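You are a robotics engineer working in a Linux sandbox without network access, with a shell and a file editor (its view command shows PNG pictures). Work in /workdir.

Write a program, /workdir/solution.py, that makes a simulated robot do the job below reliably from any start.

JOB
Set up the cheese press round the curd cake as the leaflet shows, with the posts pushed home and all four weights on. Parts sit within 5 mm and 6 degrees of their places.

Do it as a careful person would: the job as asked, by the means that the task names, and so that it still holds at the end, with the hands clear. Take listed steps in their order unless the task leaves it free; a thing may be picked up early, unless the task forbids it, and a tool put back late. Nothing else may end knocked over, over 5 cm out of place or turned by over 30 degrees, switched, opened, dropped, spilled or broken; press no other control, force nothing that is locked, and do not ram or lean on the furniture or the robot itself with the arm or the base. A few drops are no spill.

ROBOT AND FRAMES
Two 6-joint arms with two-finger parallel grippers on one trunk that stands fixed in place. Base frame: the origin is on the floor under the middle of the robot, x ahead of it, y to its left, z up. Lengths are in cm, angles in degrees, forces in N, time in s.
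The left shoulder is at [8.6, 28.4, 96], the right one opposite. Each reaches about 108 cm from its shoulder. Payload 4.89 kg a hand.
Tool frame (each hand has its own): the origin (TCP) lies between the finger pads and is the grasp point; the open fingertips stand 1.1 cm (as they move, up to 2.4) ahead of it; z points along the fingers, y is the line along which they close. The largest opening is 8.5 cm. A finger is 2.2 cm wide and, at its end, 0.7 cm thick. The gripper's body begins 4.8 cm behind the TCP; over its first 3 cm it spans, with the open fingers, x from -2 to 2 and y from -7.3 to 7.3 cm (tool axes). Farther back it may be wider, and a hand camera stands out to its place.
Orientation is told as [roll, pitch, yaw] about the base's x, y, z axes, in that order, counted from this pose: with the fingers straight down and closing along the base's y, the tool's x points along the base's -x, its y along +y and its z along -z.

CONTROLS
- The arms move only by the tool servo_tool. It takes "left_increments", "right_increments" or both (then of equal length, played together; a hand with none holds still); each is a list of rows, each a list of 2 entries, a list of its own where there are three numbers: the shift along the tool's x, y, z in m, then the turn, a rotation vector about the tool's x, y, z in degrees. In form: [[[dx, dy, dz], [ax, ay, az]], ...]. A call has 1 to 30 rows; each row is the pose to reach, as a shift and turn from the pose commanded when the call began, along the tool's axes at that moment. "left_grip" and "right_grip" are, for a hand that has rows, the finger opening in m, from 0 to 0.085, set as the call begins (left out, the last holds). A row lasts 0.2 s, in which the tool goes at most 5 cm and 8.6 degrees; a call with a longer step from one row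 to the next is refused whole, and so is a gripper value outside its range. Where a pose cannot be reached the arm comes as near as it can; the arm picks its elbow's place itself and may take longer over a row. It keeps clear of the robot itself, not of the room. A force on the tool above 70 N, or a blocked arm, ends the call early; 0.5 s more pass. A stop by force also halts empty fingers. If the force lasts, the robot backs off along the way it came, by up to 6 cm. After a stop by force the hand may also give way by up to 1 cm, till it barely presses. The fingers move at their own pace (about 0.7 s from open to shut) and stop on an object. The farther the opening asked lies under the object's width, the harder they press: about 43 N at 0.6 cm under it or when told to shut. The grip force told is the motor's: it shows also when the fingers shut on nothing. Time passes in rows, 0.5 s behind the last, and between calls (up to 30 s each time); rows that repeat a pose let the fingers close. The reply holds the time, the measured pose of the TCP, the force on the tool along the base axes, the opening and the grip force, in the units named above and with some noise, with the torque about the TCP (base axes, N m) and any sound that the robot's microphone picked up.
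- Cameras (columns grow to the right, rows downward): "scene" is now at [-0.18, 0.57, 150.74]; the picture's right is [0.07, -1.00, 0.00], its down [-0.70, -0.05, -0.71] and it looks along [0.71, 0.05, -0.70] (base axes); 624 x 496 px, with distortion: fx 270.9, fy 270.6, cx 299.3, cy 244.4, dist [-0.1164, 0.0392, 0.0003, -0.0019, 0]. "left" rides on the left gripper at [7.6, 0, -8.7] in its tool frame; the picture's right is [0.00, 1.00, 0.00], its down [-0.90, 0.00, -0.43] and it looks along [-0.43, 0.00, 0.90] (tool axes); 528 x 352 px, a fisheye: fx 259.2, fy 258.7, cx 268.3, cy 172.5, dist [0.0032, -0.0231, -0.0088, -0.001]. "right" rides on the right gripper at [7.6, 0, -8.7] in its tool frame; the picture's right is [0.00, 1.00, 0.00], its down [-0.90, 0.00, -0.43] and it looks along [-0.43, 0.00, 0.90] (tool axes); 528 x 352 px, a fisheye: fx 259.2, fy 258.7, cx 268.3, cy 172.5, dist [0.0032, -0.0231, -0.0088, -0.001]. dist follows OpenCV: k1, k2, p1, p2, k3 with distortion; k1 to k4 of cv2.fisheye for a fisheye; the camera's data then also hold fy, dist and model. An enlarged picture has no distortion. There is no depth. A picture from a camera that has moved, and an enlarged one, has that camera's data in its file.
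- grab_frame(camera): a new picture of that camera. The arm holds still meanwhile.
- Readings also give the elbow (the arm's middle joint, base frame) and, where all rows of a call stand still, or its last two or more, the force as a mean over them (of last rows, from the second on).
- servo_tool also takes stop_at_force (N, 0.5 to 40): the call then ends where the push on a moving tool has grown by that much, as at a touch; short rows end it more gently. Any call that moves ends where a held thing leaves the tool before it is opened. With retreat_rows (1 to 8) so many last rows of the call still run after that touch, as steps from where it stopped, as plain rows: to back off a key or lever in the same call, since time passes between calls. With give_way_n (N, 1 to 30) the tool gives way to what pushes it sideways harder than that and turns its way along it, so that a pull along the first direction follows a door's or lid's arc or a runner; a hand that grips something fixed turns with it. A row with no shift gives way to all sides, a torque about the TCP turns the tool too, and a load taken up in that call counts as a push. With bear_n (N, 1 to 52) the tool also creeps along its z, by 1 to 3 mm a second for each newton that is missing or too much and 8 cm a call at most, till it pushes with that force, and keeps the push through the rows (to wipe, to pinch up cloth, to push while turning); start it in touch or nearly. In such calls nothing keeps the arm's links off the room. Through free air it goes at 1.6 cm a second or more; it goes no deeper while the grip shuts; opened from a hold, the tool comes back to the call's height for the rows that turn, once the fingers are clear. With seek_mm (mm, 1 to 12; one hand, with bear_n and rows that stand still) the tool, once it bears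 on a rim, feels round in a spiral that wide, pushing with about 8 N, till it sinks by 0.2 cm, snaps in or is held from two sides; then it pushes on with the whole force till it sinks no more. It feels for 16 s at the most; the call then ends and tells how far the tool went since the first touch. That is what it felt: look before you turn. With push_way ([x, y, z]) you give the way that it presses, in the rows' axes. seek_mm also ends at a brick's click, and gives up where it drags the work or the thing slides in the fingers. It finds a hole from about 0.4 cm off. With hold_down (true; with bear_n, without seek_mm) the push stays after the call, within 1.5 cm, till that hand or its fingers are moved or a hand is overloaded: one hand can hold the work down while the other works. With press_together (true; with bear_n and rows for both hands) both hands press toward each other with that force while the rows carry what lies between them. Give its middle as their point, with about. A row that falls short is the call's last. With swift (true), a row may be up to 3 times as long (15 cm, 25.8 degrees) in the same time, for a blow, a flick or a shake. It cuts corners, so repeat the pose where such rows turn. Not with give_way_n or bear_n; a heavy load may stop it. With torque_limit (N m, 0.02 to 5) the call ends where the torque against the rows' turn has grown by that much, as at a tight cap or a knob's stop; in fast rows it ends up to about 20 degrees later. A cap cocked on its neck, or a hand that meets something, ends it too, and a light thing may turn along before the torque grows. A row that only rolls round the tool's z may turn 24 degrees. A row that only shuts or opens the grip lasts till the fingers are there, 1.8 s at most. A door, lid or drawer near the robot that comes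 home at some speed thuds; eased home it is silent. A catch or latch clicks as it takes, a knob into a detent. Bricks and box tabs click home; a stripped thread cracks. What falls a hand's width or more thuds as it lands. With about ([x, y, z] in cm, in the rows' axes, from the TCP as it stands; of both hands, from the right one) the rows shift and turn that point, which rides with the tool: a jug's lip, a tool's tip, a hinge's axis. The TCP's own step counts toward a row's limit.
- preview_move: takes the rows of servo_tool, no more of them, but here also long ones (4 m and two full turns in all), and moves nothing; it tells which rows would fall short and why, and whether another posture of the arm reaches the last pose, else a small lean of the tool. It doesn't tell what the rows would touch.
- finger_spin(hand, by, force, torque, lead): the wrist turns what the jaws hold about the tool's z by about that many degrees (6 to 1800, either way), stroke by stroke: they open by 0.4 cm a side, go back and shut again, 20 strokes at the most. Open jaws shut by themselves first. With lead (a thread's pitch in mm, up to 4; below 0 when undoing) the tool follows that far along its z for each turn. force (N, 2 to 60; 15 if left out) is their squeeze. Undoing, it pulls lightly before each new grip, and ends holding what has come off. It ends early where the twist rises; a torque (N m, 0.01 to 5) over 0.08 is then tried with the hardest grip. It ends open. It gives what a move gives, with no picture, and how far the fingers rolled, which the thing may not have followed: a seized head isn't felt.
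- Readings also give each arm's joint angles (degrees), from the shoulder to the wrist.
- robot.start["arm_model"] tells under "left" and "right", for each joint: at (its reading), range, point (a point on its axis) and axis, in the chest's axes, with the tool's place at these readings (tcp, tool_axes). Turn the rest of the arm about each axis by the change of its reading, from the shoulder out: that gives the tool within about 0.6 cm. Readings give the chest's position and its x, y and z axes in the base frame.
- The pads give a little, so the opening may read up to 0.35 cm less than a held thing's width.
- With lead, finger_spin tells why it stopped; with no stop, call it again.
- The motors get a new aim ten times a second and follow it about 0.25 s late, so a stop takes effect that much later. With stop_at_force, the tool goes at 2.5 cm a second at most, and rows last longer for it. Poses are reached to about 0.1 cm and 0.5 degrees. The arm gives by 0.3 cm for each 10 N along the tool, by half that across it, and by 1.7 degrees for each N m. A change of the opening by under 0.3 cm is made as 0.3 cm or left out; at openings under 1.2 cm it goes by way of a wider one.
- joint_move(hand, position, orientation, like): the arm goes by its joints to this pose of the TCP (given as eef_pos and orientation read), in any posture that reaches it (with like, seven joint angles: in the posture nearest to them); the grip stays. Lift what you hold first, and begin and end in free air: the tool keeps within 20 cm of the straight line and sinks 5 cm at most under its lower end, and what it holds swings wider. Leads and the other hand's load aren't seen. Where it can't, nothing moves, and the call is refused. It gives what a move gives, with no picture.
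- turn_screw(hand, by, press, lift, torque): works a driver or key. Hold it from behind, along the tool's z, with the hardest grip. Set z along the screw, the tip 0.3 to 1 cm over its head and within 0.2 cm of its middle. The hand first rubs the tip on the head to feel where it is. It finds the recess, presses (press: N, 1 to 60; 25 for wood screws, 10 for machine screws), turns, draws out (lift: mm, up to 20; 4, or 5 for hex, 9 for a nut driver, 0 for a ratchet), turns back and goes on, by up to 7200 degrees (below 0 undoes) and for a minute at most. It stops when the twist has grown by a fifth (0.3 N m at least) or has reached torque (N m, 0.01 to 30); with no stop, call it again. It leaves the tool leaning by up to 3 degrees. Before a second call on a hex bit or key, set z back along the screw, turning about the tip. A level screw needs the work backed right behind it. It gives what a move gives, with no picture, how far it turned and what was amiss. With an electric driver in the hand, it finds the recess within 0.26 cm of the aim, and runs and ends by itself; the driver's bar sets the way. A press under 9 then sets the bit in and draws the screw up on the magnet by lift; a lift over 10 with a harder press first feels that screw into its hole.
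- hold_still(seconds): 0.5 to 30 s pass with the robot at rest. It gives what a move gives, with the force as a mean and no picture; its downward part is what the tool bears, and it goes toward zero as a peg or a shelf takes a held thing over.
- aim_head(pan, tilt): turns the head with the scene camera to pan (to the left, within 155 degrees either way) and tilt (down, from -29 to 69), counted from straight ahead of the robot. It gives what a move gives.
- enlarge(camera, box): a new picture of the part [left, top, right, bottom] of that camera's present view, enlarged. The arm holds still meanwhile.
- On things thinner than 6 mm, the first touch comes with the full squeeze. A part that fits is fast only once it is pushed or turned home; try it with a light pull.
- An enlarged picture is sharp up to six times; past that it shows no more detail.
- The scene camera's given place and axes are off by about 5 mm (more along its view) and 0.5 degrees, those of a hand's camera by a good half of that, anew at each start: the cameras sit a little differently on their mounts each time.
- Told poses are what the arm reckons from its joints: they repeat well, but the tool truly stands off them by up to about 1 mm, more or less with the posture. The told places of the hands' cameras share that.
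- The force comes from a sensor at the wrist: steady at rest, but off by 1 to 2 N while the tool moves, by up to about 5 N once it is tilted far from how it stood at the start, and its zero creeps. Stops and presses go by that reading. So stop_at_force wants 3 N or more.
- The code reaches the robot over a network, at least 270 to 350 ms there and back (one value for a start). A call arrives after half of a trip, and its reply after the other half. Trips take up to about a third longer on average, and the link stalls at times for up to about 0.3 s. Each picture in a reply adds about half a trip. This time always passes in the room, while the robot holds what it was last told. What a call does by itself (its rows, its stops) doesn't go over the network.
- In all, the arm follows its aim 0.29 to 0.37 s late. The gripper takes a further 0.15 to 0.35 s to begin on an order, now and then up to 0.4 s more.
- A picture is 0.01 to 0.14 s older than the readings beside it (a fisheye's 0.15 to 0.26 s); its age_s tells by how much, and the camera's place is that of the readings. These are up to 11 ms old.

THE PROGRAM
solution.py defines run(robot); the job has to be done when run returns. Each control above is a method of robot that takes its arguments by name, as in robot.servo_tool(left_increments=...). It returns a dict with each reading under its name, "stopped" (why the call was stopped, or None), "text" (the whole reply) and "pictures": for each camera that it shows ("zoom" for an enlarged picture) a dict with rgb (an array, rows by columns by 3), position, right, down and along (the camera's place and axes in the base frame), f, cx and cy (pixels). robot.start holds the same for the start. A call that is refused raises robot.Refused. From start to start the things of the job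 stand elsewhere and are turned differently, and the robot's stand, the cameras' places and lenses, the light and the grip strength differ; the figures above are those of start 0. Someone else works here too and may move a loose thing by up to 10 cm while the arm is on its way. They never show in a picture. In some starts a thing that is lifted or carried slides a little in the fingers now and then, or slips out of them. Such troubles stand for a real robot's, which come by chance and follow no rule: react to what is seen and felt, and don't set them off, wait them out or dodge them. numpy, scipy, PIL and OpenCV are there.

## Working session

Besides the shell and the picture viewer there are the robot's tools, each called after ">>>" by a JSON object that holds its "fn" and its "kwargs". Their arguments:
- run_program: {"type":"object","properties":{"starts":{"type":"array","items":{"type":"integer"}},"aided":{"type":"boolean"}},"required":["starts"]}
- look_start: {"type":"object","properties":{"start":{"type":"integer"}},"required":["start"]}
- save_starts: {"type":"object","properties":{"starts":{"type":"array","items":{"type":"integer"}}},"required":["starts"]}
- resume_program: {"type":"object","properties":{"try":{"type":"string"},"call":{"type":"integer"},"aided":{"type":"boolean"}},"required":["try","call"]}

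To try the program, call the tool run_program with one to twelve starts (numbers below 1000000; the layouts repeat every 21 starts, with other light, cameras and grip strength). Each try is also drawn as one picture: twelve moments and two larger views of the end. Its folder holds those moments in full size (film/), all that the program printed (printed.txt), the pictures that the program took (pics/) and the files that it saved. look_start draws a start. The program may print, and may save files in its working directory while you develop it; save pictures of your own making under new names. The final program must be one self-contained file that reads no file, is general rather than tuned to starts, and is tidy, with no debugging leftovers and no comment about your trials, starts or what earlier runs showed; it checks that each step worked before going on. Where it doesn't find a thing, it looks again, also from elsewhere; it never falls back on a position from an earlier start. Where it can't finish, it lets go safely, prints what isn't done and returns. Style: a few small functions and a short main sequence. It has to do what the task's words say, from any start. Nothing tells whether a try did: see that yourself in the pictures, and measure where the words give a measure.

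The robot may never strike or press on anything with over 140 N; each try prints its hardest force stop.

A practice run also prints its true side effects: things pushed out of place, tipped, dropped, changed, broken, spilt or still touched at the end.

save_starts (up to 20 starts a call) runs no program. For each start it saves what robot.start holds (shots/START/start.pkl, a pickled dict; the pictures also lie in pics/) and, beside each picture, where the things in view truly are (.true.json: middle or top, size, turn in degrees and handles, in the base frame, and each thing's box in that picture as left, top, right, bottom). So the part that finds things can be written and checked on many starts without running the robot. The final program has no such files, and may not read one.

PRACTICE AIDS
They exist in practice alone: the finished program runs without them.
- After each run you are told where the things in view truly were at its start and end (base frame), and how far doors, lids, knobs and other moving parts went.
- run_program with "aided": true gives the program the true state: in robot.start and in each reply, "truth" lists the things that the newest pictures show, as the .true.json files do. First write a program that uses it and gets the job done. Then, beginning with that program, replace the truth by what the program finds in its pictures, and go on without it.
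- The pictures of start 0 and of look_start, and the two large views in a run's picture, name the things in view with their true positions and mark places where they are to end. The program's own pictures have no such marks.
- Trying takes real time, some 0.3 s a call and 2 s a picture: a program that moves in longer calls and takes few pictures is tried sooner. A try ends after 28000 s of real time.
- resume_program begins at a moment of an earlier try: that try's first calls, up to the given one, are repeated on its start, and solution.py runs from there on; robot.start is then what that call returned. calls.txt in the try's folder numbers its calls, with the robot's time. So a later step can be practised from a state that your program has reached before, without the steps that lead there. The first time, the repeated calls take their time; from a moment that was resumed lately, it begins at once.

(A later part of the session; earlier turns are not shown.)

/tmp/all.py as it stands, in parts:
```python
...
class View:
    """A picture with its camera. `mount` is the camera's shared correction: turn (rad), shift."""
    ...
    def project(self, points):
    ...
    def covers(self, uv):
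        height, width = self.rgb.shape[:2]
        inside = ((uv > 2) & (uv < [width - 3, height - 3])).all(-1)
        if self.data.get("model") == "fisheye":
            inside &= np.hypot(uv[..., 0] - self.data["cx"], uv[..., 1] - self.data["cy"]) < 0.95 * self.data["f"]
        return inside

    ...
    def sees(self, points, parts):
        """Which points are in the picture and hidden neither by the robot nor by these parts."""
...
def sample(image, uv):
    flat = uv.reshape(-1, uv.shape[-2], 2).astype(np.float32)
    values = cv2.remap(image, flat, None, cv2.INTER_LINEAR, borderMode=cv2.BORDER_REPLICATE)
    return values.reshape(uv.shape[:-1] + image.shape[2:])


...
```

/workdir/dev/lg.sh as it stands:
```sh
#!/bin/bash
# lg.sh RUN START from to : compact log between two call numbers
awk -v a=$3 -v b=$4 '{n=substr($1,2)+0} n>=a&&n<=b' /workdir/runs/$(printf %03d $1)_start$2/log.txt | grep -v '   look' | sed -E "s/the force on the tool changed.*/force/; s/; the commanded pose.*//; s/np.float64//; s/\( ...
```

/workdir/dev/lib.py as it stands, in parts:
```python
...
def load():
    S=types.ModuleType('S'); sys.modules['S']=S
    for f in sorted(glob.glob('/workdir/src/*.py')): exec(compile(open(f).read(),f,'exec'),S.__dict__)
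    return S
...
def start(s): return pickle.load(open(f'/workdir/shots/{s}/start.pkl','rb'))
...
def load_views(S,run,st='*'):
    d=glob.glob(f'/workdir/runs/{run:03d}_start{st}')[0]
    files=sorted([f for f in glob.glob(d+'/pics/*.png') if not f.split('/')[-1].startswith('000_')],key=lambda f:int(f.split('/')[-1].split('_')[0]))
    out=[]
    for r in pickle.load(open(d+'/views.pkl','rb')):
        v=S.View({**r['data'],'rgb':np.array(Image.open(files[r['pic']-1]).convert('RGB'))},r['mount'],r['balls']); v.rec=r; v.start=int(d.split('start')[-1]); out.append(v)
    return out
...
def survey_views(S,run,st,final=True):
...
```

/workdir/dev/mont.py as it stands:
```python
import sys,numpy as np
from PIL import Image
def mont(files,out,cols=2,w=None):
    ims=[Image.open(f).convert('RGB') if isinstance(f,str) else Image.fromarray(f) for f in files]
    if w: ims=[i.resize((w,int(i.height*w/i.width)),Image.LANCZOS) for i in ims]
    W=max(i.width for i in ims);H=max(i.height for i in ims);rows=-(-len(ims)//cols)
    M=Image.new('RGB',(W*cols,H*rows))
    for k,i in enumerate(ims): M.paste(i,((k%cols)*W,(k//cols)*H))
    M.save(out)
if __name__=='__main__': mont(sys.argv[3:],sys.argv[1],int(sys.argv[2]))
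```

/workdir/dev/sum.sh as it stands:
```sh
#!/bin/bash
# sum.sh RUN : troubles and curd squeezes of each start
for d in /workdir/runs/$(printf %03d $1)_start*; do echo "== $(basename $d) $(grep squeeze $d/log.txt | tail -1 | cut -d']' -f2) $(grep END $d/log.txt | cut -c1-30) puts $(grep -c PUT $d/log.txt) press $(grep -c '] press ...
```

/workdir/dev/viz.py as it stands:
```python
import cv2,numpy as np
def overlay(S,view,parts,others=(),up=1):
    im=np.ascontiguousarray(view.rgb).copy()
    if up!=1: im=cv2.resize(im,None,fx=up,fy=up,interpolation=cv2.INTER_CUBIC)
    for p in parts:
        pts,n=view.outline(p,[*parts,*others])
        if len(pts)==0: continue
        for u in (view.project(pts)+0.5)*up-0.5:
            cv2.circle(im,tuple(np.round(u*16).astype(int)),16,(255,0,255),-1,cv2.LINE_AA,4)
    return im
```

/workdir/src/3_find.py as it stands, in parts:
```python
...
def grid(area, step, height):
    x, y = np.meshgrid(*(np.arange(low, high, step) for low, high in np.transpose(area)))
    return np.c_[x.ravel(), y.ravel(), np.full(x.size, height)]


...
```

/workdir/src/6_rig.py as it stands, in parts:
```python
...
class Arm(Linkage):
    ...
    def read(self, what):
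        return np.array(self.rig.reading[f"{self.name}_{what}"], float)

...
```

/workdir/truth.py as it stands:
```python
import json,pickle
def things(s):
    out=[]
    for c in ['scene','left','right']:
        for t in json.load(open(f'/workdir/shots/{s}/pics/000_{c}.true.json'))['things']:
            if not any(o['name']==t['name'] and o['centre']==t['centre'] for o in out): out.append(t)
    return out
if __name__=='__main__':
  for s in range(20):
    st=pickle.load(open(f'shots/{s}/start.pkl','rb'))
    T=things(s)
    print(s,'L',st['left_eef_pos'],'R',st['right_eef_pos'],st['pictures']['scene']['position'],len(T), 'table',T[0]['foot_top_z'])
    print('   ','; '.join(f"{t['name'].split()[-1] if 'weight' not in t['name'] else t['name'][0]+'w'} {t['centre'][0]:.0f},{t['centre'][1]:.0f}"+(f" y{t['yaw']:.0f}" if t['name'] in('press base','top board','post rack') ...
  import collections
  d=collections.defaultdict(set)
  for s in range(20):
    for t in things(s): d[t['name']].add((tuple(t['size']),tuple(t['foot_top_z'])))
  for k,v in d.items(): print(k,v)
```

>>> {"fn": "run_program", "kwargs": {"starts": [32,33,34,35,36,37,38,39]}}

```text
start 32: the program ran to its end; ended at 1335 s after 596 calls; force stops 0; side effects: none; picture: runs/042_start32/film.png
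truly, at the start (base frame, cm): press base middle [81.0, -5.0, 76.0], turned -90.0 degrees; whey pan middle [66.0, 2.7, 75.0], turned -12.0 degrees; curd cake middle [94.4, 11.7, 76.5], turned -52.0 degrees; cheese mould middle [68.6, 28.7, 77.7], turned -59.0 degrees; follower middle [96.4, -9.7, 75.8], turned 139.0 degrees; pusher block middle [70.0, -41.8, 76.5], turned -65.0 degrees; top board middle [94.4, -29.1, 80.1], turned 90.0 degrees; large weight middle [73.4, -25.5, 75.4], turned 115.0 degrees; large weight middle [80.3, -39.7, 75.4], turned 162.0 degrees; small weight middle [96.8, -46.0, 75.0], turned 144.0 degrees; small weight middle [82.5, -29.2, 75.0], turned -3.0 degrees; press post middle [82.4, 38.3, 84.4], turned -71.0 degrees; press post middle [88.0, 40.3, 84.4], turned -71.0 degrees; press post middle [84.3, 32.6, 84.4], turned -71.0 degrees; press post middle [90.0, 34.6, 84.4], turned -71.0 degrees; curd saucer middle [86.0, 17.0, 74.3], turned -90.0 degrees
truly, at the end (base frame, cm): press base middle [81.0, -5.0, 76.0], turned -90.0 degrees; whey pan middle [80.9, -5.0, 78.2], turned -26.0 degrees; curd cake middle [81.0, -5.0, 80.4], turned -65.0 degrees; cheese mould middle [80.9, -5.1, 81.3], turned -83.0 degrees; pusher block middle [81.0, -5.1, 86.6], turned -34.0 degrees; top board middle [81.0, -5.0, 95.2], turned 90.0 degrees; large weight middle [81.0, -5.1, 92.0], turned 133.0 degrees; large weight middle [81.0, -5.1, 94.8], turned -174.0 degrees; small weight middle [81.0, -5.1, 99.3], turned 175.0 degrees; small weight middle [81.1, -5.0, 97.2], turned 15.0 degrees; press post middle [86.1, 1.6, 84.6], turned -96.0 degrees; press post middle [75.9, 1.6, 84.6], turned -95.0 degrees; press post middle [86.1, -11.6, 84.6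], turned -103.0 degrees; press post middle [75.9, -11.6, 84.6], turned -102.0 degrees
The cheese press is set up.

start 33: the program ran to its end; ended at 1286 s after 588 calls; force stops 0; side effects: none; picture: runs/042_start33/film.png
truly, at the start (base frame, cm): press base middle [81.6, -0.5, 76.0], turned -90.0 degrees; whey pan middle [65.6, 19.3, 75.0], turned -2.0 degrees; curd cake middle [64.9, 30.0, 76.5], turned 99.0 degrees; cheese mould middle [74.4, 30.5, 77.7], turned 172.0 degrees; follower middle [66.2, 4.7, 75.8], turned 129.0 degrees; pusher block middle [68.7, -13.2, 76.5], turned 105.0 degrees; top board middle [83.2, -25.2, 80.1], turned -90.0 degrees; large weight middle [66.1, -28.2, 75.4], turned -133.0 degrees; large weight middle [100.7, -41.5, 75.4], turned -69.0 degrees; small weight middle [66.1, -42.7, 75.0], turned 87.0 degrees; small weight middle [74.5, -43.0, 75.0], turned 72.0 degrees; press post middle [85.9, 33.7, 84.4], turned -84.0 degrees; press post middle [91.9, 34.3, 84.4], turned -84.0 degrees; press post middle [86.6, 27.7, 84.4], turned -84.0 degrees; press post middle [92.5, 28.3, 84.4], turned -84.0 degrees; curd saucer middle [86.0, 17.0, 74.3], turned -90.0 degrees
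truly, at the end (base frame, cm): press base middle [81.6, -0.5, 76.0], turned -90.0 degrees; whey pan middle [81.5, -0.5, 78.2], turned -17.0 degrees; curd cake middle [81.6, -0.6, 80.4], turned 80.0 degrees; cheese mould middle [81.5, -0.6, 81.3], turned 148.0 degrees; follower middle [81.5, -0.6, 84.7], turned 123.0 degrees; pusher block middle [81.5, -0.6, 86.6], turned 118.0 degrees; top board middle [81.5, -0.6, 95.2], turned -90.0 degrees; large weight middle [81.5, -0.5, 92.0], turned -110.0 degrees; large weight middle [81.5, -0.6, 94.8], turned -40.0 degrees; small weight middle [81.4, -0.6, 97.2], turned 117.0 degrees; small weight middle [81.5, -0.6, 99.3], turned 106.0 degrees; press post middle [86.7, 6.0, 84.6], turned -102.0 degrees; press post middle [76.5, 6.1, 84.6], turned -102.0 degrees; press post middle [86.6, -7.2, 84.6], turned -109.0 degrees; press post middle [76.4, -7.1, 84.6], turned -109.0 degrees
The cheese press is set up.

start 34: the program ran to its end; ended at 1456 s after 648 calls; force stops 0; side effects: none; picture: runs/042_start34/film.png
truly, at the start (base frame, cm): press base middle [81.0, 3.2, 76.0], turned -92.0 degrees; whey pan middle [97.8, -1.2, 75.0], turned 54.0 degrees; curd cake middle [91.6, 27.3, 76.9], turned 6.0 degrees; cheese mould middle [69.3, 36.2, 77.7], turned 83.0 degrees; follower middle [69.4, -12.9, 75.8], turned 9.0 degrees; pusher block middle [71.6, 16.4, 76.5], turned 9.0 degrees; top board middle [90.5, -43.9, 80.1], turned 169.0 degrees; large weight middle [79.9, -12.1, 75.4], turned 114.0 degrees; large weight middle [62.8, -21.9, 75.4], turned 5.0 degrees; small weight middle [68.8, -42.3, 75.0], turned -103.0 degrees; small weight middle [77.6, -30.4, 75.0], turned -96.0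 degrees; press post middle [84.7, 44.5, 84.4], turned -117.0 degrees; press post middle [90.0, 41.8, 84.4], turned -117.0 degrees; press post middle [82.0, 39.1, 84.4], turned -117.0 degrees; press post middle [87.3, 36.4, 84.4], turned -117.0 degrees; curd saucer middle [87.0, 22.5, 74.3], turned -78.0 degrees
truly, at the end (base frame, cm): press base middle [81.0, 3.2, 76.0], turned -92.0 degrees; whey pan middle [81.0, 3.2, 78.2], turned 60.0 degrees; curd cake middle [81.1, 3.2, 80.4], turned -14.0 degrees; cheese mould middle [81.0, 3.2, 81.3], turned 63.0 degrees; follower middle [80.9, 3.2, 84.7], turned 50.0 degrees; pusher block middle [80.9, 3.2, 86.6], turned 2.0 degrees; top board middle [81.0, 3.2, 95.2], turned -92.0 degrees; large weight middle [81.0, 3.2, 94.8], turned 125.0 degrees; large weight middle [81.0, 3.2, 92.0], turned 26.0 degrees; small weight middle [81.0, 3.2, 97.2], turned -69.0 degrees; small weight middle [80.9, 3.2, 99.3], turned -74.0 degrees; press post middle [85.9, -3.6, 84.6], turned -153.0 degrees; press post middle [75.7, -3.2, 84.6], turned -152.0 degrees; press post middle [86.4, 9.6, 84.6], turned -133.0 degrees; press post middle [76.2, 10.0, 84.6], turned -140.0 degrees
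Trouble with the follower: the follower is not where it was seen.
The cheese press is set up.

start 35: the program ran to its end; ended at 1336 s after 606 calls; force stops 0; side effects: none; picture: runs/042_start35/film.png
truly, at the start (base frame, cm): press base middle [91.6, -14.0, 76.0], turned -133.0 degrees; whey pan middle [71.3, 26.0, 75.0], turned -69.0 degrees; curd cake middle [88.8, 11.7, 76.9], turned -41.0 degrees; cheese mould middle [101.9, 22.0, 77.7], turned 105.0 degrees; follower middle [71.0, 6.6, 75.8], turned -12.0 degrees; pusher block middle [72.8, -8.8, 76.5], turned 34.0 degrees; top board middle [89.5, -38.0, 80.1], turned 12.0 degrees; large weight middle [72.6, -24.3, 75.4], turned -61.0 degrees; large weight middle [68.7, -37.3, 75.4], turned -145.0 degrees; small weight middle [90.9, -58.3, 75.0], turned -8.0 degrees; small weight middle [70.5, -52.7, 75.0], turned -48.0 degrees; press post middle [84.0, 32.0, 84.4], turned -90.0 degrees; press post middle [90.0, 32.0, 84.4], turned -90.0 degrees; press post middle [84.0, 26.0, 84.4], turned -90.0 degrees; press post middle [90.0, 26.0, 84.4], turned -90.0 degrees; post rack middle [87.0, 29.0, 76.2], turned -90.0 degrees
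truly, at the end (base frame, cm): press base middle [91.6, -14.0, 76.0], turned -133.0 degrees; whey pan middle [91.5, -14.1, 78.2], turned -101.0 degrees; curd cake middle [91.6, -14.1, 80.4], turned -48.0 degrees; cheese mould middle [91.5, -14.0, 81.3], turned 110.0 degrees; follower middle [91.5, -14.1, 84.7], turned -32.0 degrees; pusher block middle [91.5, -14.1, 86.6], turned 27.0 degrees; top board middle [91.5, -14.0, 95.2], turned 46.0 degrees; large weight middle [91.5, -14.0, 94.8], turned -50.0 degrees; large weight middle [91.4, -14.0, 92.0], turned -127.0 degrees; small weight middle [91.5, -13.9, 99.3], turned 21.0 degrees; small weight middle [91.5, -13.9, 97.2], turned -13.0 degrees; press post middle [99.8, -12.7, 84.6], turned -98.0 degrees; press post middle [90.7, -22.3, 84.6], turned -110.0 degrees; press post middle [92.4, -5.7, 84.6], turned -110.0 degrees; press post middle [83.3, -15.2, 84.6], turned -116.0 degrees
The cheese press is set up.

start 36: the program ran to its end; ended at 1357 s after 611 calls; force stops 0; side effects: none; picture: runs/042_start36/film.png
truly, at the start (base frame, cm): press base middle [89.4, 6.7, 76.0], turned -27.0 degrees; whey pan middle [68.6, 25.0, 75.0], turned -87.0 degrees; curd cake middle [98.4, 41.1, 76.5], turned 4.0 degrees; cheese mould middle [69.8, 38.8, 77.7], turned -162.0 degrees; follower middle [66.2, 14.0, 75.8], turned -110.0 degrees; pusher block middle [71.4, -14.0, 76.5], turned -33.0 degrees; top board middle [89.9, -17.2, 80.1], turned -55.0 degrees; large weight middle [71.6, -3.5, 75.4], turned 101.0 degrees; large weight middle [65.9, -26.7, 75.4], turned -114.0 degrees; small weight middle [97.8, -39.5, 75.0], turned -60.0 degrees; small weight middle [88.4,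 -36.3, 75.0], turned -135.0 degrees; press post middle [82.9, 46.6, 84.4], turned -87.0 degrees; press post middle [88.9, 46.9, 84.4], turned -87.0 degrees; press post middle [83.2, 40.6, 84.4], turned -87.0 degrees; press post middle [89.2, 40.9, 84.4], turned -87.0 degrees; curd saucer middle [86.0, 27.0, 74.3], turned -90.0 degrees
truly, at the end (base frame, cm): press base middle [89.4, 6.7, 76.0], turned -27.0 degrees; whey pan middle [89.4, 6.7, 78.2], turned -96.0 degrees; curd cake middle [89.5, 6.7, 80.4], turned 1.0 degrees; cheese mould middle [89.4, 6.8, 81.3], turned 170.0 degrees; follower middle [89.5, 6.7, 84.7], turned -113.0 degrees; pusher block middle [89.4, 6.8, 86.6], turned -11.0 degrees; top board middle [89.3, 6.6, 95.2], turned -27.0 degrees; large weight middle [89.3, 6.7, 94.8], turned 110.0 degrees; large weight middle [89.3, 6.6, 92.0], turned -87.0 degrees; small weight middle [89.2, 6.7, 99.3], turned -34.0 degrees; small weight middle [89.2, 6.6, 97.2], turned -111.0 degrees; press post middle [97.6, 8.2, 84.6], turned -112.0 degrees; press post middle [85.9, 14.2, 84.6], turned -105.0 degrees; press post middle [92.9, -0.9, 84.6], turned -117.0 degrees; press post middle [81.2, 5.2, 84.6], turned -112.0 degrees
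The cheese press is set up.

start 37: the program ran to its end; ended at 1379 s after 631 calls; force stops 0; side effects: none; picture: runs/042_start37/film.png
truly, at the start (base frame, cm): press base middle [87.0, -3.4, 76.0], turned 102.0 degrees; whey pan middle [68.8, 12.6, 75.0], turned -105.0 degrees; curd cake middle [80.3, 12.2, 76.9], turned -65.0 degrees; cheese mould middle [72.9, 32.7, 77.7], turned 44.0 degrees; follower middle [66.0, 0.0, 75.8], turned -102.0 degrees; pusher block middle [71.8, -10.1, 76.5], turned -23.0 degrees; top board middle [93.9, -25.5, 80.1], turned 2.0 degrees; large weight middle [74.6, -30.1, 75.4], turned 0.0 degrees; large weight middle [62.5, -32.6, 75.4], turned -39.0 degrees; small weight middle [70.7, -18.3, 75.0], turned 156.0 degrees; small weight middle [94.6, -39.8, 75.0], turned -107.0 degrees; press post middle [95.8, 35.3, 84.4], turned -104.0 degrees; press post middle [101.6, 33.8, 84.4], turned -104.0 degrees; press post middle [94.4, 29.5, 84.4], turned -104.0 degrees; press post middle [100.2, 28.0, 84.4], turned -104.0 degrees
truly, at the end (base frame, cm): press base middle [87.0, -3.4, 76.0], turned 102.0 degrees; whey pan middle [87.1, -3.4, 78.2], turned -113.0 degrees; curd cake middle [87.1, -3.4, 80.4], turned -77.0 degrees; cheese mould middle [87.1, -3.5, 81.3], turned 26.0 degrees; follower middle [87.1, -3.5, 84.7], turned -102.0 degrees; pusher block middle [87.1, -3.5, 86.6], turned -17.0 degrees; top board middle [87.0, -3.4, 95.2], turned 102.0 degrees; large weight middle [87.0, -3.3, 94.8], turned 18.0 degrees; large weight middle [86.9, -3.3, 92.0], turned -22.0 degrees; small weight middle [86.9, -3.3, 97.2], turned 168.0 degrees; small weight middle [86.9, -3.4, 99.3],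 turned -83.0 degrees; press post middle [90.7, 4.0, 84.6], turned -127.0 degrees; press post middle [80.7, 2.0, 84.6], turned -127.0 degrees; press post middle [93.4, -8.9, 84.6], turned -132.0 degrees; press post middle [83.4, -10.9, 84.6], turned -126.0 degrees
The cheese press is set up.

start 38: the program ran to its end; ended at 1473 s after 647 calls; force stops 0; side effects: none; picture: runs/042_start38/film.png
truly, at the start (base frame, cm): press base middle [79.4, 0.7, 76.0], turned 90.0 degrees; whey pan middle [68.7, 38.2, 75.0], turned 133.0 degrees; curd cake middle [87.1, 26.5, 76.9], turned 178.0 degrees; cheese mould middle [100.5, 44.5, 77.7], turned -139.0 degrees; follower middle [72.2, 20.2, 75.8], turned 80.0 degrees; pusher block middle [90.8, -4.1, 76.5], turned -99.0 degrees; top board middle [90.9, -20.7, 80.1], turned -77.0 degrees; large weight middle [65.8, -2.2, 75.4], turned 67.0 degrees; large weight middle [69.5, -24.8, 75.4], turned 167.0 degrees; small weight middle [70.8, -35.9, 75.0], turned 39.0 degrees; small weight middle [96.5, -38.1, 75.0], turned -43.0 degrees; press post middle [81.9, 50.3, 84.4], turned -105.0 degrees; press post middle [87.7, 48.7, 84.4], turned -105.0 degrees; press post middle [80.4, 44.5, 84.4], turned -105.0 degrees; press post middle [86.2, 42.9, 84.4], turned -105.0 degrees
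truly, at the end (base frame, cm): press base middle [79.4, 0.7, 76.0], turned 90.0 degrees; whey pan middle [79.4, 0.7, 78.2], turned 101.0 degrees; curd cake middle [79.4, 0.8, 80.4], turned 160.0 degrees; cheese mould middle [79.4, 0.7, 81.3], turned -152.0 degrees; follower middle [79.4, 0.8, 84.7], turned 74.0 degrees; pusher block middle [79.5, 0.8, 86.6], turned -100.0 degrees; top board middle [79.5, 0.7, 95.2], turned -90.0 degrees; large weight middle [79.4, 0.6, 92.0], turned 73.0 degrees; large weight middle [79.5, 0.7, 94.8], turned -176.0 degrees; small weight middle [79.4, 0.6, 97.2], turned 69.0 degrees; small weight middle [79.5, 0.7, 99.3], turned -13.0 degrees; press post middle [84.5, -5.9, 84.6], turned -145.0 degrees; press post middle [74.3, -5.8, 84.6], turned -143.0 degrees; press post middle [84.6, 7.3, 84.6], turned -133.0 degrees; press post middle [74.4, 7.4, 84.6], turned -133.0 degrees
Trouble with the pan: the pan is not where it was seen.
The cheese press is set up.

start 39: the program ran to its end; ended at 1513 s after 655 calls; force stops 0; side effects: none; picture: runs/042_start39/film.png
truly, at the start (base frame, cm): press base middle [93.5, -1.2, 76.0], turned -77.0 degrees; whey pan middle [67.6, 22.1, 75.0], turned 98.0 degrees; curd cake middle [75.0, 9.4, 76.5], turned -52.0 degrees; cheese mould middle [79.0, -2.2, 77.7], turned -179.0 degrees; follower middle [69.6, -4.5, 75.8], turned 122.0 degrees; pusher block middle [65.7, -35.4, 76.5], turned 57.0 degrees; top board middle [81.9, -45.8, 80.1], turned -82.0 degrees; large weight middle [87.0, -18.1, 75.4], turned -45.0 degrees; large weight middle [74.8, -25.9, 75.4], turned -114.0 degrees; small weight middle [72.0, -16.5, 75.0], turned -73.0 degrees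; small weight middle [64.0, -27.5, 75.0], turned -23.0 degrees; press post middle [88.0, 38.4, 84.4], turned -113.0 degrees; press post middle [93.5, 36.0, 84.4], turned -113.0 degrees; press post middle [85.6, 32.9, 84.4], turned -113.0 degrees; press post middle [91.1, 30.5, 84.4], turned -113.0 degrees
truly, at the end (base frame, cm): press base middle [93.5, -1.2, 76.0], turned -77.0 degrees; whey pan middle [93.5, -1.1, 78.2], turned 73.0 degrees; curd cake middle [93.5, -1.1, 80.4], turned -57.0 degrees; cheese mould middle [93.6, -1.2, 81.3], turned -177.0 degrees; follower middle [93.6, -1.1, 84.7], turned 123.0 degrees; pusher block middle [93.6, -1.1, 86.6], turned 82.0 degrees; top board middle [93.5, -1.1, 95.2], turned -77.0 degrees; large weight middle [93.4, -1.1, 94.8], turned -37.0 degrees; large weight middle [93.5, -1.2, 92.0], turned -101.0 degrees; small weight middle [93.5, -1.1, 99.3], turned -60.0 degrees; small weight middle [93.4, -1.1, 97.2], turned 2.0 degrees; press post middle [96.9, 6.4, 84.6], turned -136.0 degrees; press post middle [87.0, 4.1, 84.6], turned -136.0 degrees; press post middle [100.0, -6.4, 84.6], turned -137.0 degrees; press post middle [90.0, -8.8, 84.6], turned -142.0 degrees
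Trouble with the pan: the pan is not where it was seen.
The cheese press is set up.
```

```bash
cd /workdir; cp -r src bak/src_042; dev/sum.sh 42 200 | grep -v least; for d in runs/041_* runs/042_*; do echo "$d $(grep least $d/log.txt | head -1 | sed -E 's/.*MISSING/MISSING/') | $(grep -E '\] press' $d/log.txt | sed -E 's/.*lean \[[^]]*\] ([0-9.]+) .*/\1/' | sort -n | head -2 | xargs) | $(grep close_look $d/log.txt | sed -E 's/.* ev([0-9]+).*/\1/' | sort -n | head -3 | xargs) | $(grep squeeze $d/log.txt | awk '{print $4"/"$5}' | xargs)"; done; cat src/*.py | grep -n -A3 -B3 -Pzo '.*\n\n\n\n.*' | head
```

```text
== 042_start32  squeeze 4.88 2.22 [596 1331.9] END cpu 93.237271 puts 14 press 42
== 042_start33  squeeze 5.0 2.28 [588 1283.3] END cpu 96.137347 puts 14 press 42
== 042_start34  squeeze 4.75 2.55 [648 1453.0] END cpu 88.341734 puts 14 press 42
[78 209.2] STEP curd [91.31 26.95 74.49] left 39 LYING 10
[177 397.3] TROUBLE the follower is not where it was seen
[217 523.8] sought heights [('follower', [76.2, -20.3, 75.8], 0, 0.91)] MISSING [] 7
== 042_start35  squeeze 4.84 2.85 [606 1333.4] END cpu 98.004987 puts 14 press 42
[79 212.6] STEP curd [88.41 11.42 74.62] right 39 LYING 10
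== 042_start36  squeeze 4.97 2.58 [611 1354.6] END cpu 90.326143 puts 14 press 42
== 042_start37  squeeze 4.91 2.25 [631 1376.5] END cpu 90.020371 puts 15 press 44
[82 226.1] STEP curd [80.58 12.51 74.43] left 39 LYING 9
== 042_start38  squeeze 4.97 2.05 [647 1470.1] END cpu 119.97841 puts 14 press 42
[53 172.2] TROUBLE the pan is not where it was seen
[93 297.9] sought heights [('pan', [67.4, 31.3, 74.9], 0, 0.84)] MISSING [] 9
[131 386.1] STEP curd [87.5  26.32 74.4 ] left 39 LYING 10
== 042_start39  squeeze 4.99 2.15 [655 1510.3] END cpu 99.643018 puts 14 press 42
[51 168.8] TROUBLE the pan is not where it was seen
[90 286.7] sought heights [('pan', [74.2, 28.7, 74.8], 0, 0.93)] MISSING [] 3
runs/041_start21 MISSING [] 20 | 0.79 0.81 | [140 339.8] look 48 left close_look<approach 357 [143 346.8] look 49 left close_look<take 186 [178 424.5] look 64 left close_look<approach 505 | 5.45/0.45 5.21/1.3 4.95/2.75
runs/041_start22 MISSING [] 12 | 0.8 0.84 | [138 329.4] look 48 left close_look<approach 325 [143 339.2] look 49 left close_look<take 185 [175 405.2] look 64 left close_look<approach 541 | 5.43/0.43 5.21/1.38 5.02/2.15
runs/041_start25 MISSING [] 13 | 0.82 0.82 | [137 320.3] look 48 left close_look<approach 328 [141 328.4] look 49 left close_look<take 186 [178 404.5] look 64 right close_look<approach 391 | 5.43/0.9 5.2/1.12 4.97/2.55
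runs/041_start29 MISSING [] 13 | 0.82 0.83 | [137 313.2] look 48 left close_look<approach 331 [140 319.8] look 49 left close_look<take 186 [174 384.5] look 64 left close_look<approach 426 | 5.43/0.75 5.07/1.48 4.79/3.95
runs/041_start30 MISSING [] 11 | 0.82 0.82 | [140 311.1] look 48 left close_look<approach 316 [143 317.8] look 49 left close_look<take 184 [176 382.6] look 64 left close_look<approach 503 | 5.52/0.32 5.24/0.82 5.0/1.7 4.72/3.65
runs/041_start31 MISSING [] 13 | 0.79 0.8 | [140 334.0] look 48 left close_look<approach 316 [143 340.9] look 49 left close_look<take 186 [178 410.8] look 64 right close_look<approach 489 | 5.42/0.78 5.21/1.25 4.96/2.48
runs/042_start32 MISSING [] 17 | 0.85 0.85 | [138 328.2] look 48 right close_look<approach 360 [140 333.6] look 49 right close_look<take 186 [176 414.8] look 64 right close_look<approach 375 | 5.45/0.48 5.24/0.73 4.88/2.22
runs/042_start33 MISSING [] 14 | 0.79 0.87 | [132 321.0] look 48 left close_look<approach 348 [136 329.0] look 49 left close_look<take 186 [169 404.7] look 64 right close_look<approach 393 | 5.52/0.22 5.24/1.32 5.0/2.28
runs/042_start34 MISSING [] 12 | 0.84 0.84 | [137 313.1] look 48 left close_look<approach 310 [141 321.4] look 49 left close_look<take 186 [175 392.2] look 64 right close_look<approach 379 | 5.51/0.45 5.15/1.58 5.02/1.3 4.75/2.55
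runs/042_start35 MISSING [] 17 | 0.83 0.84 | [145 344.0] look 48 left close_look<approach 344 [149 352.0] look 49 left close_look<take 123 [183 431.5] look 64 right close_look<approach 392 | 5.51/0.92 5.28/1.27 5.04/1.83 4.84/2.85
runs/042_start36 MISSING [] 13 | 0.85 0.86 | [139 331.0] look 48 left close_look<approach 370 [144 340.4] look 49 left close_look<take 186 [178 418.8] look 64 left close_look<approach 378 | 5.44/0.78 5.2/1.42 4.97/2.58
runs/042_start37 MISSING [] 12 | 0.83 0.84 | [134 321.1] look 48 left close_look<approach 322 [136 326.5] look 49 left close_look<take 186 [169 393.0] look 64 left close_look<approach 467 | 5.42/0.32 5.15/0.92 4.91/2.25
runs/042_start38 MISSING [] 37 | 0.72 0.73 | [101 332.7] look 30 right close_look<take 123 [136 405.5] look 45 left close_look<approach 333 [138 410.6] look 46 left close_look<take 185 | 5.43/0.72 5.21/0.78 4.97/2.05
runs/042_start39 MISSING [] 15 | 0.86 0.86 | [133 388.2] look 45 left close_look<approach 324 [136 394.7] look 46 left close_look<take 186 [185 486.9] look 61 left close_look<approach 291 | 5.42/0.42 5.19/1.15 4.99/2.15
1:    return np.mean((weight > 0) & (np.abs(offset) < max(1.0, reach * scale))), len(points)



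# ---------------------------------------------------------------- finding things
```

```bash
cd /workdir; python3 - <<'E'
import glob
for i,f in enumerate(sorted(glob.glob('src/*.py'))):
    s=open(f).read().strip('\n')+'\n'; open(f,'w').write(('\n\n' if i else '')+s)
E
for d in runs/041_* runs/042_*; do echo "$d $(grep '] close_look' $d/log.txt | sed -E 's/.*close_look ([a-z ]+) .* ev([0-9]+).*/\2 \1/' | sort -n | head -4 | xargs)"; done; grep -E "\] (press|close_look|table|sought)" runs/042_start38/log.txt | cut -c1-190 | head -16
```

```text
runs/041_start21 65 post 67 post 70 post 70 post
runs/041_start22 67 post 67 post 70 post 70 post
runs/041_start25 62 post 65 post 65 post 70 curd
runs/041_start29 67 post 71 post 71 post 71 post
runs/041_start30 24 small weight 65 post 67 post 69 follower
runs/041_start31 67 post 68 post 68 post 69 follower
runs/042_start32 67 post 70 follower 71 post 73 post
runs/042_start33 57 post 58 curd 59 post 67 post
runs/042_start34 19 follower 67 post 68 post 70 post
runs/042_start35 60 post 63 post 67 post 68 post
runs/042_start36 65 post 67 post 67 post 70 post
runs/042_start37 68 post 70 post 73 curd 75 post
runs/042_start38 21 pan 52 pan 58 pan 61 curd
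runs/042_start39 26 pan 59 post 62 post 65 post
[11 13.8] sought {} [('leaflet', [115.2, 1.5, 86.9], 60, 0.82), ('base', [79.0, 0.1, 75.6], 0, 0.94), ('rack', [83.4, 45.9, 76.2], 0, 0.91), ('post', [81.2, 49.5, 84.3], 0, 0.84), ('post', [
[37 110.2] sought {'least': 0.7} [('leaflet', [114.0, 1.1, 87.1], 56, 0.59), ('post', [82.0, 50.3, 84.3], 0, 0.93), ('post', [87.8, 48.8, 84.3], 0, 0.93), ('post', [86.3, 43.0, 84.3], 0, 0.9
[37 110.2] table 73.92602239799965 [array([-0.16,  0.23,  0.16, -0.02,  0.24, -0.38]), array([-0.03,  0.26, -0.1 ,  0.14,  0.  , -0.16]), array([ 0.19, -0.24,  0.28, -0.2 ,  0.07,  0.42])]
[49 164.0] close_look pan [ 0.01  0.01 -0.01] pan ev90
[53 172.2] close_look pan [ 0.27  0.21 -0.  ] pan ev21
[93 297.9] sought heights [('pan', [67.4, 31.3, 74.9], 0, 0.84)] MISSING [] 9
[98 326.1] close_look pan [ 0.27 -0.11  0.  ] pan ev58
[101 332.7] close_look pan [0.06 0.14 0.  ] pan ev52
[109 344.9] press pan [0.27 0.08 0.01] lean [ 0.33 -0.41] 0.81 [(0.92, 224), (0.47, 191), (0.99, 279)] pan ev81 off [0.2 0.1]
[114 350.5] press pan [0.29 0.1  0.03] lean [-0.35 -0.21] 0.85 [(0.96, 238), (0.57, 188), (0.99, 284)] pan ev85 off [ 0.01 -0.02]
[120 360.9] press pan [-0.02 -0.04  0.02] lean [0.01 0.12] 0.88 [(0.93, 252), (0.69, 185), (0.99, 304)] pan ev88 off [-0.02 -0.01]
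[136 405.5] close_look curd [-0.02 -0.01  0.  ] curd ev70
[138 410.6] close_look curd [-0.01  0.01  0.01] curd ev61
[159 441.2] press curd [-0.01 -0.05  0.  ] lean [-0.18  0.26] 0.82 [(0.91, 54), (0.79, 76), (0.98, 64)] curd ev84 off [ 0.04 -0.08]
[163 445.3] press curd [-0.01 -0.04 -0.  ] lean [-0.15  0.25] 0.83 [(0.96, 54), (0.76, 76), (1.0, 63)] curd ev82 off [-0.02  0.01]
[169 456.5] press curd [0.03 0.04 0.02] lean [-0.1  0.2] 0.78 [(1.0, 64), (0.55, 87), (1.0, 79)] curd ev78 off [-0.02  0.06]
```

```bash
cd /workdir; cat dev/show.py | head -30; grep -E "look [0-9]+ .*(close_look|measure)" runs/042_start38/log.txt | head -8; dev/lg.sh 42 38 48 54 140
```

```text
from lib import *
# show.py run start idx... : views with the program's belief drawn in
S=load(); vs=load_views(S,int(sys.argv[1]),sys.argv[2]); ims=[]
for i in map(int,sys.argv[3:]):
    v=vs[i]; ps=[S.Part(k,T) for k,T in (v.rec.get('after') or v.rec['parts'] or [])]
    im=overlay(S,v,ps); cv2.putText(im,f"{i} {v.rec['camera']} {v.rec['tag'][:30]}",(5,18),0,.55,(255,255,0),2); ims.append(im)
mont(ims,'pics/m.png',min(3,len(ims)),480)
[49 164.0]    look 16 left close_look<approach 307
[53 172.2]    look 17 left close_look<take 123
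[98 326.1]    look 29 right close_look<approach 318
[101 332.7]    look 30 right close_look<take 123
[107 344.9]    look 31 left measure<line_up 1371
[108 344.9]    look 32 right measure<line_up 123
[109 344.9]    look 33 scene measure<line_up 1967
[112 350.5]    look 34 left measure<line_up 1371
[48 164.0] . l 13 [66.13, 34.16, 84.22] [0.1, 39.0, 156.1] F [-0.1, -0.9, 0.3] gap 2.05 0.0 
[49 164.0] close_look pan [ 0.01 0.01 -0.01] pan ev90
[50 166.0] . l 2 [66.24, 34.05, 84.22] [0.1, 39.0, 156.1] F [0.1, -0.6, 0.3] gap 2.05 0.0 
[51 167.4] . l 2 [66.15, 34.16, 84.24] [0.1, 39.0, 156.1] F [0.2, -1.1, 0.4] gap 2.05 0.1 
[52 172.2] . l 18 [66.21, 34.09, 77.65] [0.0, 39.0, 156.0] F [-0.2, -1.4, 1.0] gap 2.0 0.1 {'saf': 6} ["stopped in row 18 : force
[53 172.2] TROUBLE the pan is not where it was seen
[53 172.2] close_look pan [ 0.27 0.21 -0. ] pan ev21
[54 177.1] . l 15 [66.19, 34.18, 84.64] [0.1, 39.0, 156.1] F [0.3, -0.4, -0.9] gap 2.05 0.0 {'saf': 15} 
```

```bash
cd /workdir; python3 dev/show.py 42 38 16 17 29 30 32 35; grep "^\[52 " runs/042_start38/log.txt | cut -c100-400; dev/lg.sh 42 38 97 106 150; cat runs/042_start38/calls.txt | sed -n 52,54p | cut -c1-200
```

```text
p_at_force': 6} ["stopped in row 18 (left hand): the force on the tool changed by as much as was asked; the commanded pose now lies on the row's line, as far along as the tool got"]
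[97 326.1] . r 25 [71.79, 28.99, 84.42] [0.0, 39.1, -110.2] F [-0.6, 1.0, 1.3] gap 2.0 0.0 
[98 326.1] close_look pan [ 0.27 -0.11 0. ] pan ev58
[99 328.1] . r 2 [72.01, 28.79, 84.31] [0.0, 39.2, -110.2] F [-0.8, 1.3, 1.5] gap 2.0 0.1 
[100 332.7] . r 18 [72.02, 28.79, 77.26] [0.0, 39.2, -110.2] F [-0.1, 1.0, 1.7] gap 2.0 0.0 {'saf': 6} 
[101 332.7] close_look pan [0.06 0.14 0. ] pan ev52
[102 334.6] . r 2 [72.02, 28.88, 77.3] [0.0, 39.2, -110.2] F [-0.1, 1.3, 1.2] gap 2.0 0.1 
[103 336.0] . r 2 [72.11, 28.93, 77.32] [0.0, 39.2, -110.2] F [-0.9, 1.4, 1.5] gap 2.0 0.0 
[104 338.1] . r 3 [72.12, 28.93, 77.33] [0.1, 39.1, -110.1] F [-0.65, 1.45, 1.55] gap 0.35 24.0 {g: 0.0} 
[105 340.9] . r 9 [72.1, 28.95, 84.32] [0.1, 39.1, -110.1] F [-0.4, 1.4, 0.0] gap 0.35 23.6 
[105 340.9] PUT Seat [79.5 0.75 77.13]
[106 344.9] . r 15 [82.59, -3.07, 87.54] [-0.6, 39.1, -132.8] F [-0.5, 1.7, 0.5] gap 0.35 23.8 
52 172.2 s servo_tool
53 172.8 s enlarge
54 177.1 s servo_tool
```

View /workdir/pics/m.png

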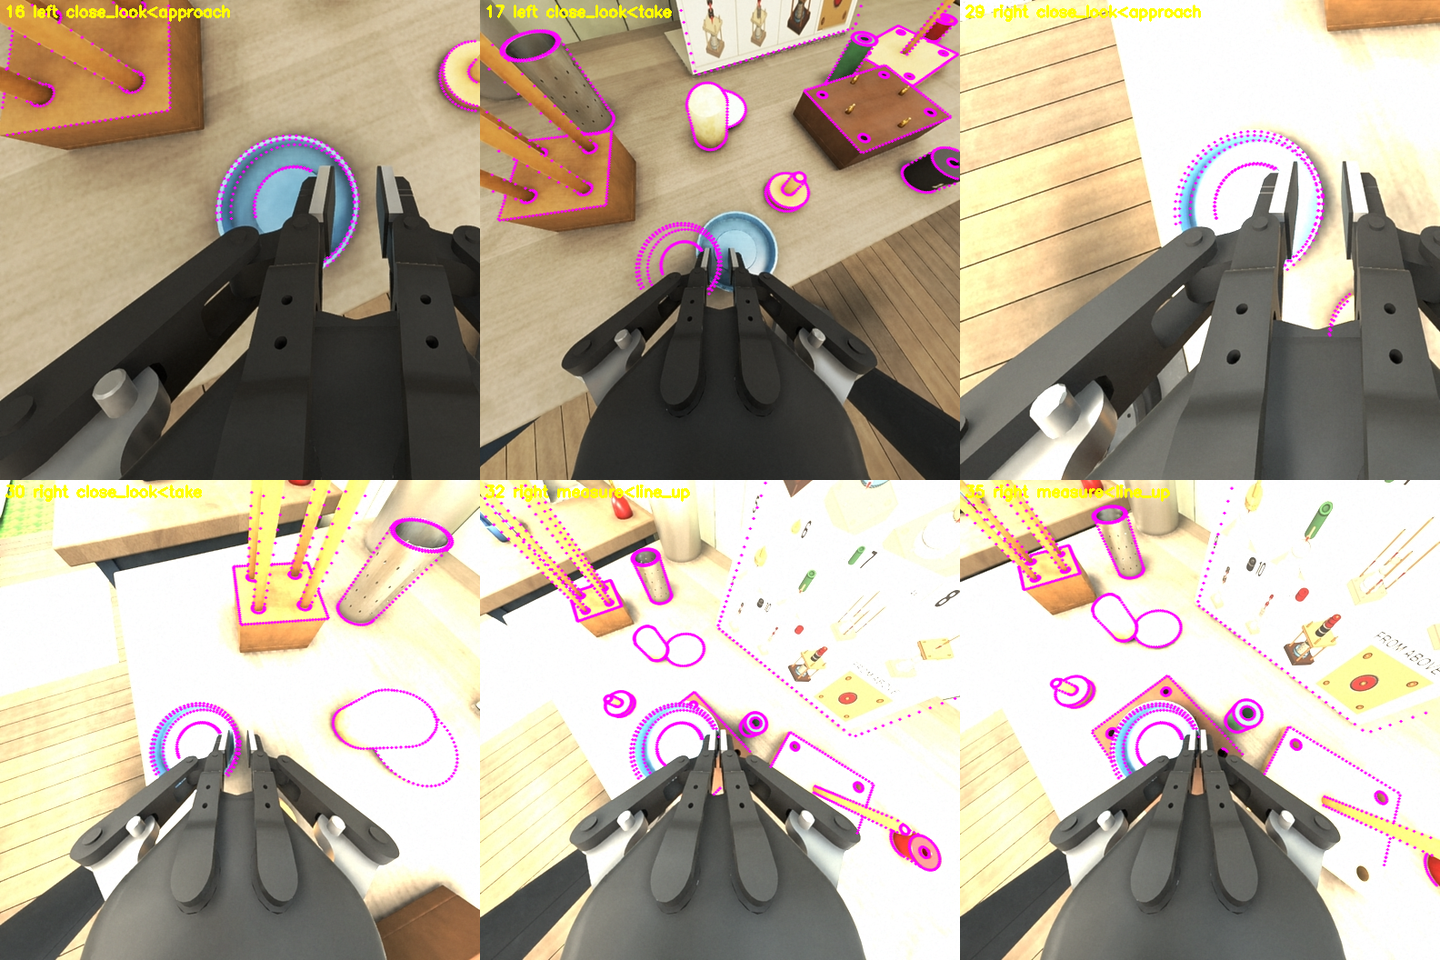

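>>> {"fn": "save_starts", "kwargs": {"starts": [105,106,107,108,109,110,111,112,113,114,115,116,117,118,119,120,121,122,123,124]}}

```text
shots/105: start.pkl, pics/000_scene.true.json, pics/000_right.true.json, pics/000_left.true.json
shots/106: start.pkl, pics/000_scene.true.json, pics/000_right.true.json, pics/000_left.true.json
shots/107: start.pkl, pics/000_scene.true.json, pics/000_right.true.json, pics/000_left.true.json
shots/108: start.pkl, pics/000_scene.true.json, pics/000_right.true.json, pics/000_left.true.json
shots/109: start.pkl, pics/000_scene.true.json, pics/000_right.true.json, pics/000_left.true.json
shots/110: start.pkl, pics/000_scene.true.json, pics/000_right.true.json, pics/000_left.true.json
shots/111: start.pkl, pics/000_scene.true.json, pics/000_right.true.json, pics/000_left.true.json
shots/112: start.pkl, pics/000_scene.true.json, pics/000_right.true.json, pics/000_left.true.json
shots/113: start.pkl, pics/000_scene.true.json, pics/000_right.true.json, pics/000_left.true.json
shots/114: start.pkl, pics/000_scene.true.json, pics/000_right.true.json, pics/000_left.true.json
shots/115: start.pkl, pics/000_scene.true.json, pics/000_right.true.json, pics/000_left.true.json
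shots/116: start.pkl, pics/000_scene.true.json, pics/000_right.true.json, pics/000_left.true.json
shots/117: start.pkl, pics/000_scene.true.json, pics/000_right.true.json, pics/000_left.true.json
shots/118: start.pkl, pics/000_scene.true.json, pics/000_right.true.json, pics/000_left.true.json
shots/119: start.pkl, pics/000_scene.true.json, pics/000_right.true.json, pics/000_left.true.json
shots/120: start.pkl, pics/000_scene.true.json, pics/000_right.true.json, pics/000_left.true.json
shots/121: start.pkl, pics/000_scene.true.json, pics/000_right.true.json, pics/000_left.true.json
shots/122: start.pkl, pics/000_scene.true.json, pics/000_right.true.json, pics/000_left.true.json
shots/123: start.pkl, pics/000_scene.true.json, pics/000_right.true.json, pics/000_left.true.json
shots/124: start.pkl, pics/000_scene.true.json, pics/000_right.true.json, pics/000_left.true.json
```

```bash
cd /workdir; cat > dev/expo.py <<'E'
from lib import *
S=load()
def stats(p):
    v=S.View(p,np.zeros(6),np.zeros((0,4))); P=S.grid([[62,-50],[100,50]],1.5,74); uv=v.project(P); uv=uv[v.covers(uv)]
    if len(uv)<30: return '      -       '
    c=S.sample(v.rgb,uv).astype(float); c=c[c.mean(1)>np.percentile(c.mean(1),35)]; m=np.median(c,0)
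    return f"{m[0]:3.0f},{m[1]:3.0f},{m[2]:3.0f}"+('* ' if m.mean()>215 else '_ ' if m.mean()<95 else '  ')
for s in map(int,sys.argv[1:]):
    P=start(s)['pictures']; print(s,*[stats(P[c]) for c in ('scene','left','right')])
E
python3 dev/expo.py $(seq 0 19) $(seq 105 124) | paste - -
cat > /tmp/e.py <<'E'
import sys; sys.path.insert(0,'/workdir/dev')
from lib import *
S=load()
for run,st in ((42,38),(42,33),(42,39)):
    vs=load_views(S,run,st)
    P=S.grid([[62,-50],[100,50]],1.5,74)
    for cam in ('scene','left','right'):
        print(st,cam,[int(np.median(S.sample(v.rgb,v.project(P[v.sees(P,[])])))) for v in vs if v.rec['camera']==cam and v.sees(P,[]).sum()>30][:30])
E
python3 /tmp/e.py
```

```text
0 168,153,128   218,203,179   211,204,183  	1 177,160,122   230,227,196*  233,226,193* 
2 148,132,108   192,181,155   196,182,159  	3 181,168,145   254,253,249*  229,226,212* 
4 164,143,120   198,188,164   213,207,184  	5 174,156,128   152,133, 97   213,204,182  
6 162,145,120   184,168,146   209,192,168  	7 170,159,131   206,204,182   204,203,177  
8 186,163,124   171,146,114   220,205,177  	9 165,159,149   175,150,135   220,221,222* 
10 154,159,141   200,204,192   203,204,191  	11 177,154,116   200,178,146   225,211,179  
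12 139,120, 95   201,186,150   212,201,172  	13 172,162,135   223,214,192   206,198,176  
14 153,142,125   235,226,208*  215,201,184  	15 129,121,105   201,193,172   187,173,155  
16 153,132,112   192,180,168   218,206,186  	17 156,135,103   203,182,143   185,172,139  
18 140,122, 98   192,169,135   214,194,162  	19 148,133,108   168,159,132   191,184,160  
105 146,137,114   207,196,171   230,221,198* 	106 188,165,134   222,213,189   221,214,193  
107 174,165,137   197,184,163   245,237,215* 	108 190,182,165   223,221,205*  194,202,198  
109 177,167,136   198,182,154   217,205,180  	110 177,164,141   211,212,198   231,227,212* 
111 190,179,153   221,222,202   243,236,211* 	112 139,129,107   177,167,146   231,216,188  
113 175,158,131   206,199,180   216,212,194  	114 154,137,116   190,182,161   222,215,197  
115 188,177,147   207,195,178   205,199,178  	116 181,164,134   190,173,152   224,211,186  
117 129,115, 99   197,181,156   212,198,177  	118 252,235,200*  230,220,196*  193,201,191  
119 191,179,144   210,196,171   202,204,189  	120 162,137,105   197,182,146   187,176,144  
121 173,154,128   214,202,183   209,201,182  	122 158,143,121   216,212,198   202,205,189  
123 156,152,130   227,215,185   213,208,185  	124 161,139,108   187,180,152   192,184,153  
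38 scene [170, 150, 174, 171, 168, 178, 174, 167, 178, 141, 145, 147, 178, 172, 178, 140, 134, 141, 179, 171, 178, 140, 137, 133, 181, 168, 177, 136, 131, 128]
38 left [160, 182, 167, 181, 173, 160, 158, 163, 166, 170, 159, 139, 140, 156, 173, 160, 153, 166, 186, 169, 165, 199, 182, 196, 169, 169, 170, 176, 190, 174]
38 right [254, 254, 254, 254, 254, 254, 254, 254, 254, 254, 254, 254, 254, 254, 254, 241, 253, 253, 254, 245, 253, 252, 254, 253, 238, 251, 254, 253, 254, 250]
33 scene [144, 119, 133, 124, 123, 138, 90, 100, 99, 127, 128, 138, 93, 95, 93, 127, 127, 138, 101, 99, 97, 137, 127, 138, 97, 95, 95, 138, 128, 139]
33 left [117, 122, 137, 127, 119, 121, 123, 143, 146, 120, 125, 132, 134, 115, 111, 113, 128, 124, 118, 131, 131, 134, 141, 99, 106, 111, 129, 109, 110, 123]
33 right [118, 130, 142, 122, 131, 89, 105, 94, 117, 84, 89, 93, 122, 91, 91, 87, 125, 124, 122, 134, 131, 131, 126, 91, 94, 93, 128, 103, 102, 96]
39 scene [152, 127, 138, 143, 129, 142, 141, 130, 142, 98, 104, 107, 146, 133, 142, 109, 108, 110, 146, 132, 142, 112, 110, 116, 146, 135, 141, 105, 111, 115]
39 left [104, 122, 122, 126, 117, 108, 108, 120, 119, 75, 80, 82, 128, 111, 98, 123, 125, 123, 109, 108, 104, 124, 118, 116, 127, 95, 97, 87, 110, 104]
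39 right [139, 142, 148, 149, 142, 164, 139, 144, 146, 166, 135, 124, 156, 154, 164, 160, 143, 114, 118, 115, 155, 117, 113, 128, 156, 161, 151, 161, 182, 150]
```

```bash
cd /workdir; cat > /tmp/e.py <<'E'
import sys; sys.path.insert(0,'/workdir/dev')
from lib import *
S=load(); seen=set(); out=[]
P=S.grid([[62,-50],[100,50]],1.5,74)
for d in sorted(glob.glob('runs/0[2-4]*'),reverse=True):
    run,st=int(d[5:8]),int(d.split('start')[1])
    if st in seen or not glob.glob(d+'/views.pkl'): continue
    try: vs,_=survey_views(S,run,st,False)
    except Exception as e: continue
    if len(vs)<11 or not vs[0].rec['tag'].startswith('overview'): continue
    seen.add(st)
    def sat(f):
        im=np.array(Image.open(f).convert('RGB')); return f"{np.median(im):3.0f}"
    out.append((st,f"{st:2d} "+' '.join(f"{int(np.median([np.median(S.sample(v.rgb,v.project(P[v.sees(P,[])]))) for v in vs if v.rec['camera']==cam])):3d}/"+sat(f'{d}/pics/000_{cam}.png') for cam in ('scene','left','right'))))
print('\n'.join(o for _,o in sorted(out)))
mont([np.array(Image.open(f).convert('RGB')) for f in ('runs/042_start38/pics/000_right.png','runs/042_start38/pics/000_left.png','shots/118/pics/000_scene.png','shots/3/pics/000_left.png')],'pics/m.png',4,360)
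E
python3 /tmp/e.py | paste - - -
```

```text
 0 162/122 167/155 170/169	 1 170/124 171/180 177/196	 2 136/109 145/150 147/152
 3 185/132 227/195 172/179	 4 163/119 147/144 154/169	 5 169/118 137/112 160/161
 6 137/109 128/107 133/141	 7 163/129 160/146 145/160	 8 153/113 144/ 95 147/148
 9 165/105 162/110 166/153	10 158/121 150/147 172/158	11 152/113 144/132 154/163
12 149/ 98 136/147 146/170	13 171/125 150/162 167/151	14 148/101 180/157 153/161
16 150/106 127/131 136/160	17 159/118 140/139 134/136	18 130/108 137/111 136/156
21 191/129 169/156 168/181	22 185/143 173/178 172/163	23 177/130 158/120 162/166
24 159/111 151/115 161/168	25 165/119 147/134 162/178	26 154/107 140/123 154/171
27 145/ 96 150/160 141/164	28 181/145 157/126 164/187	29 166/131 147/153 165/174
30 145/ 98 148/142 145/147	31 149/112 131/129 117/142	32 152/121 176/175 149/165
33 133/ 98 124/121 126/147	34 169/124 141/153 150/170	35 154/135 193/172 162/174
36 151/111 154/154 157/148	37 139/ 92 126/117 126/144	38 170/115 174/154 254/254
39 138/105 122/123 145/164	40 171/120 150/155 187/174	
```

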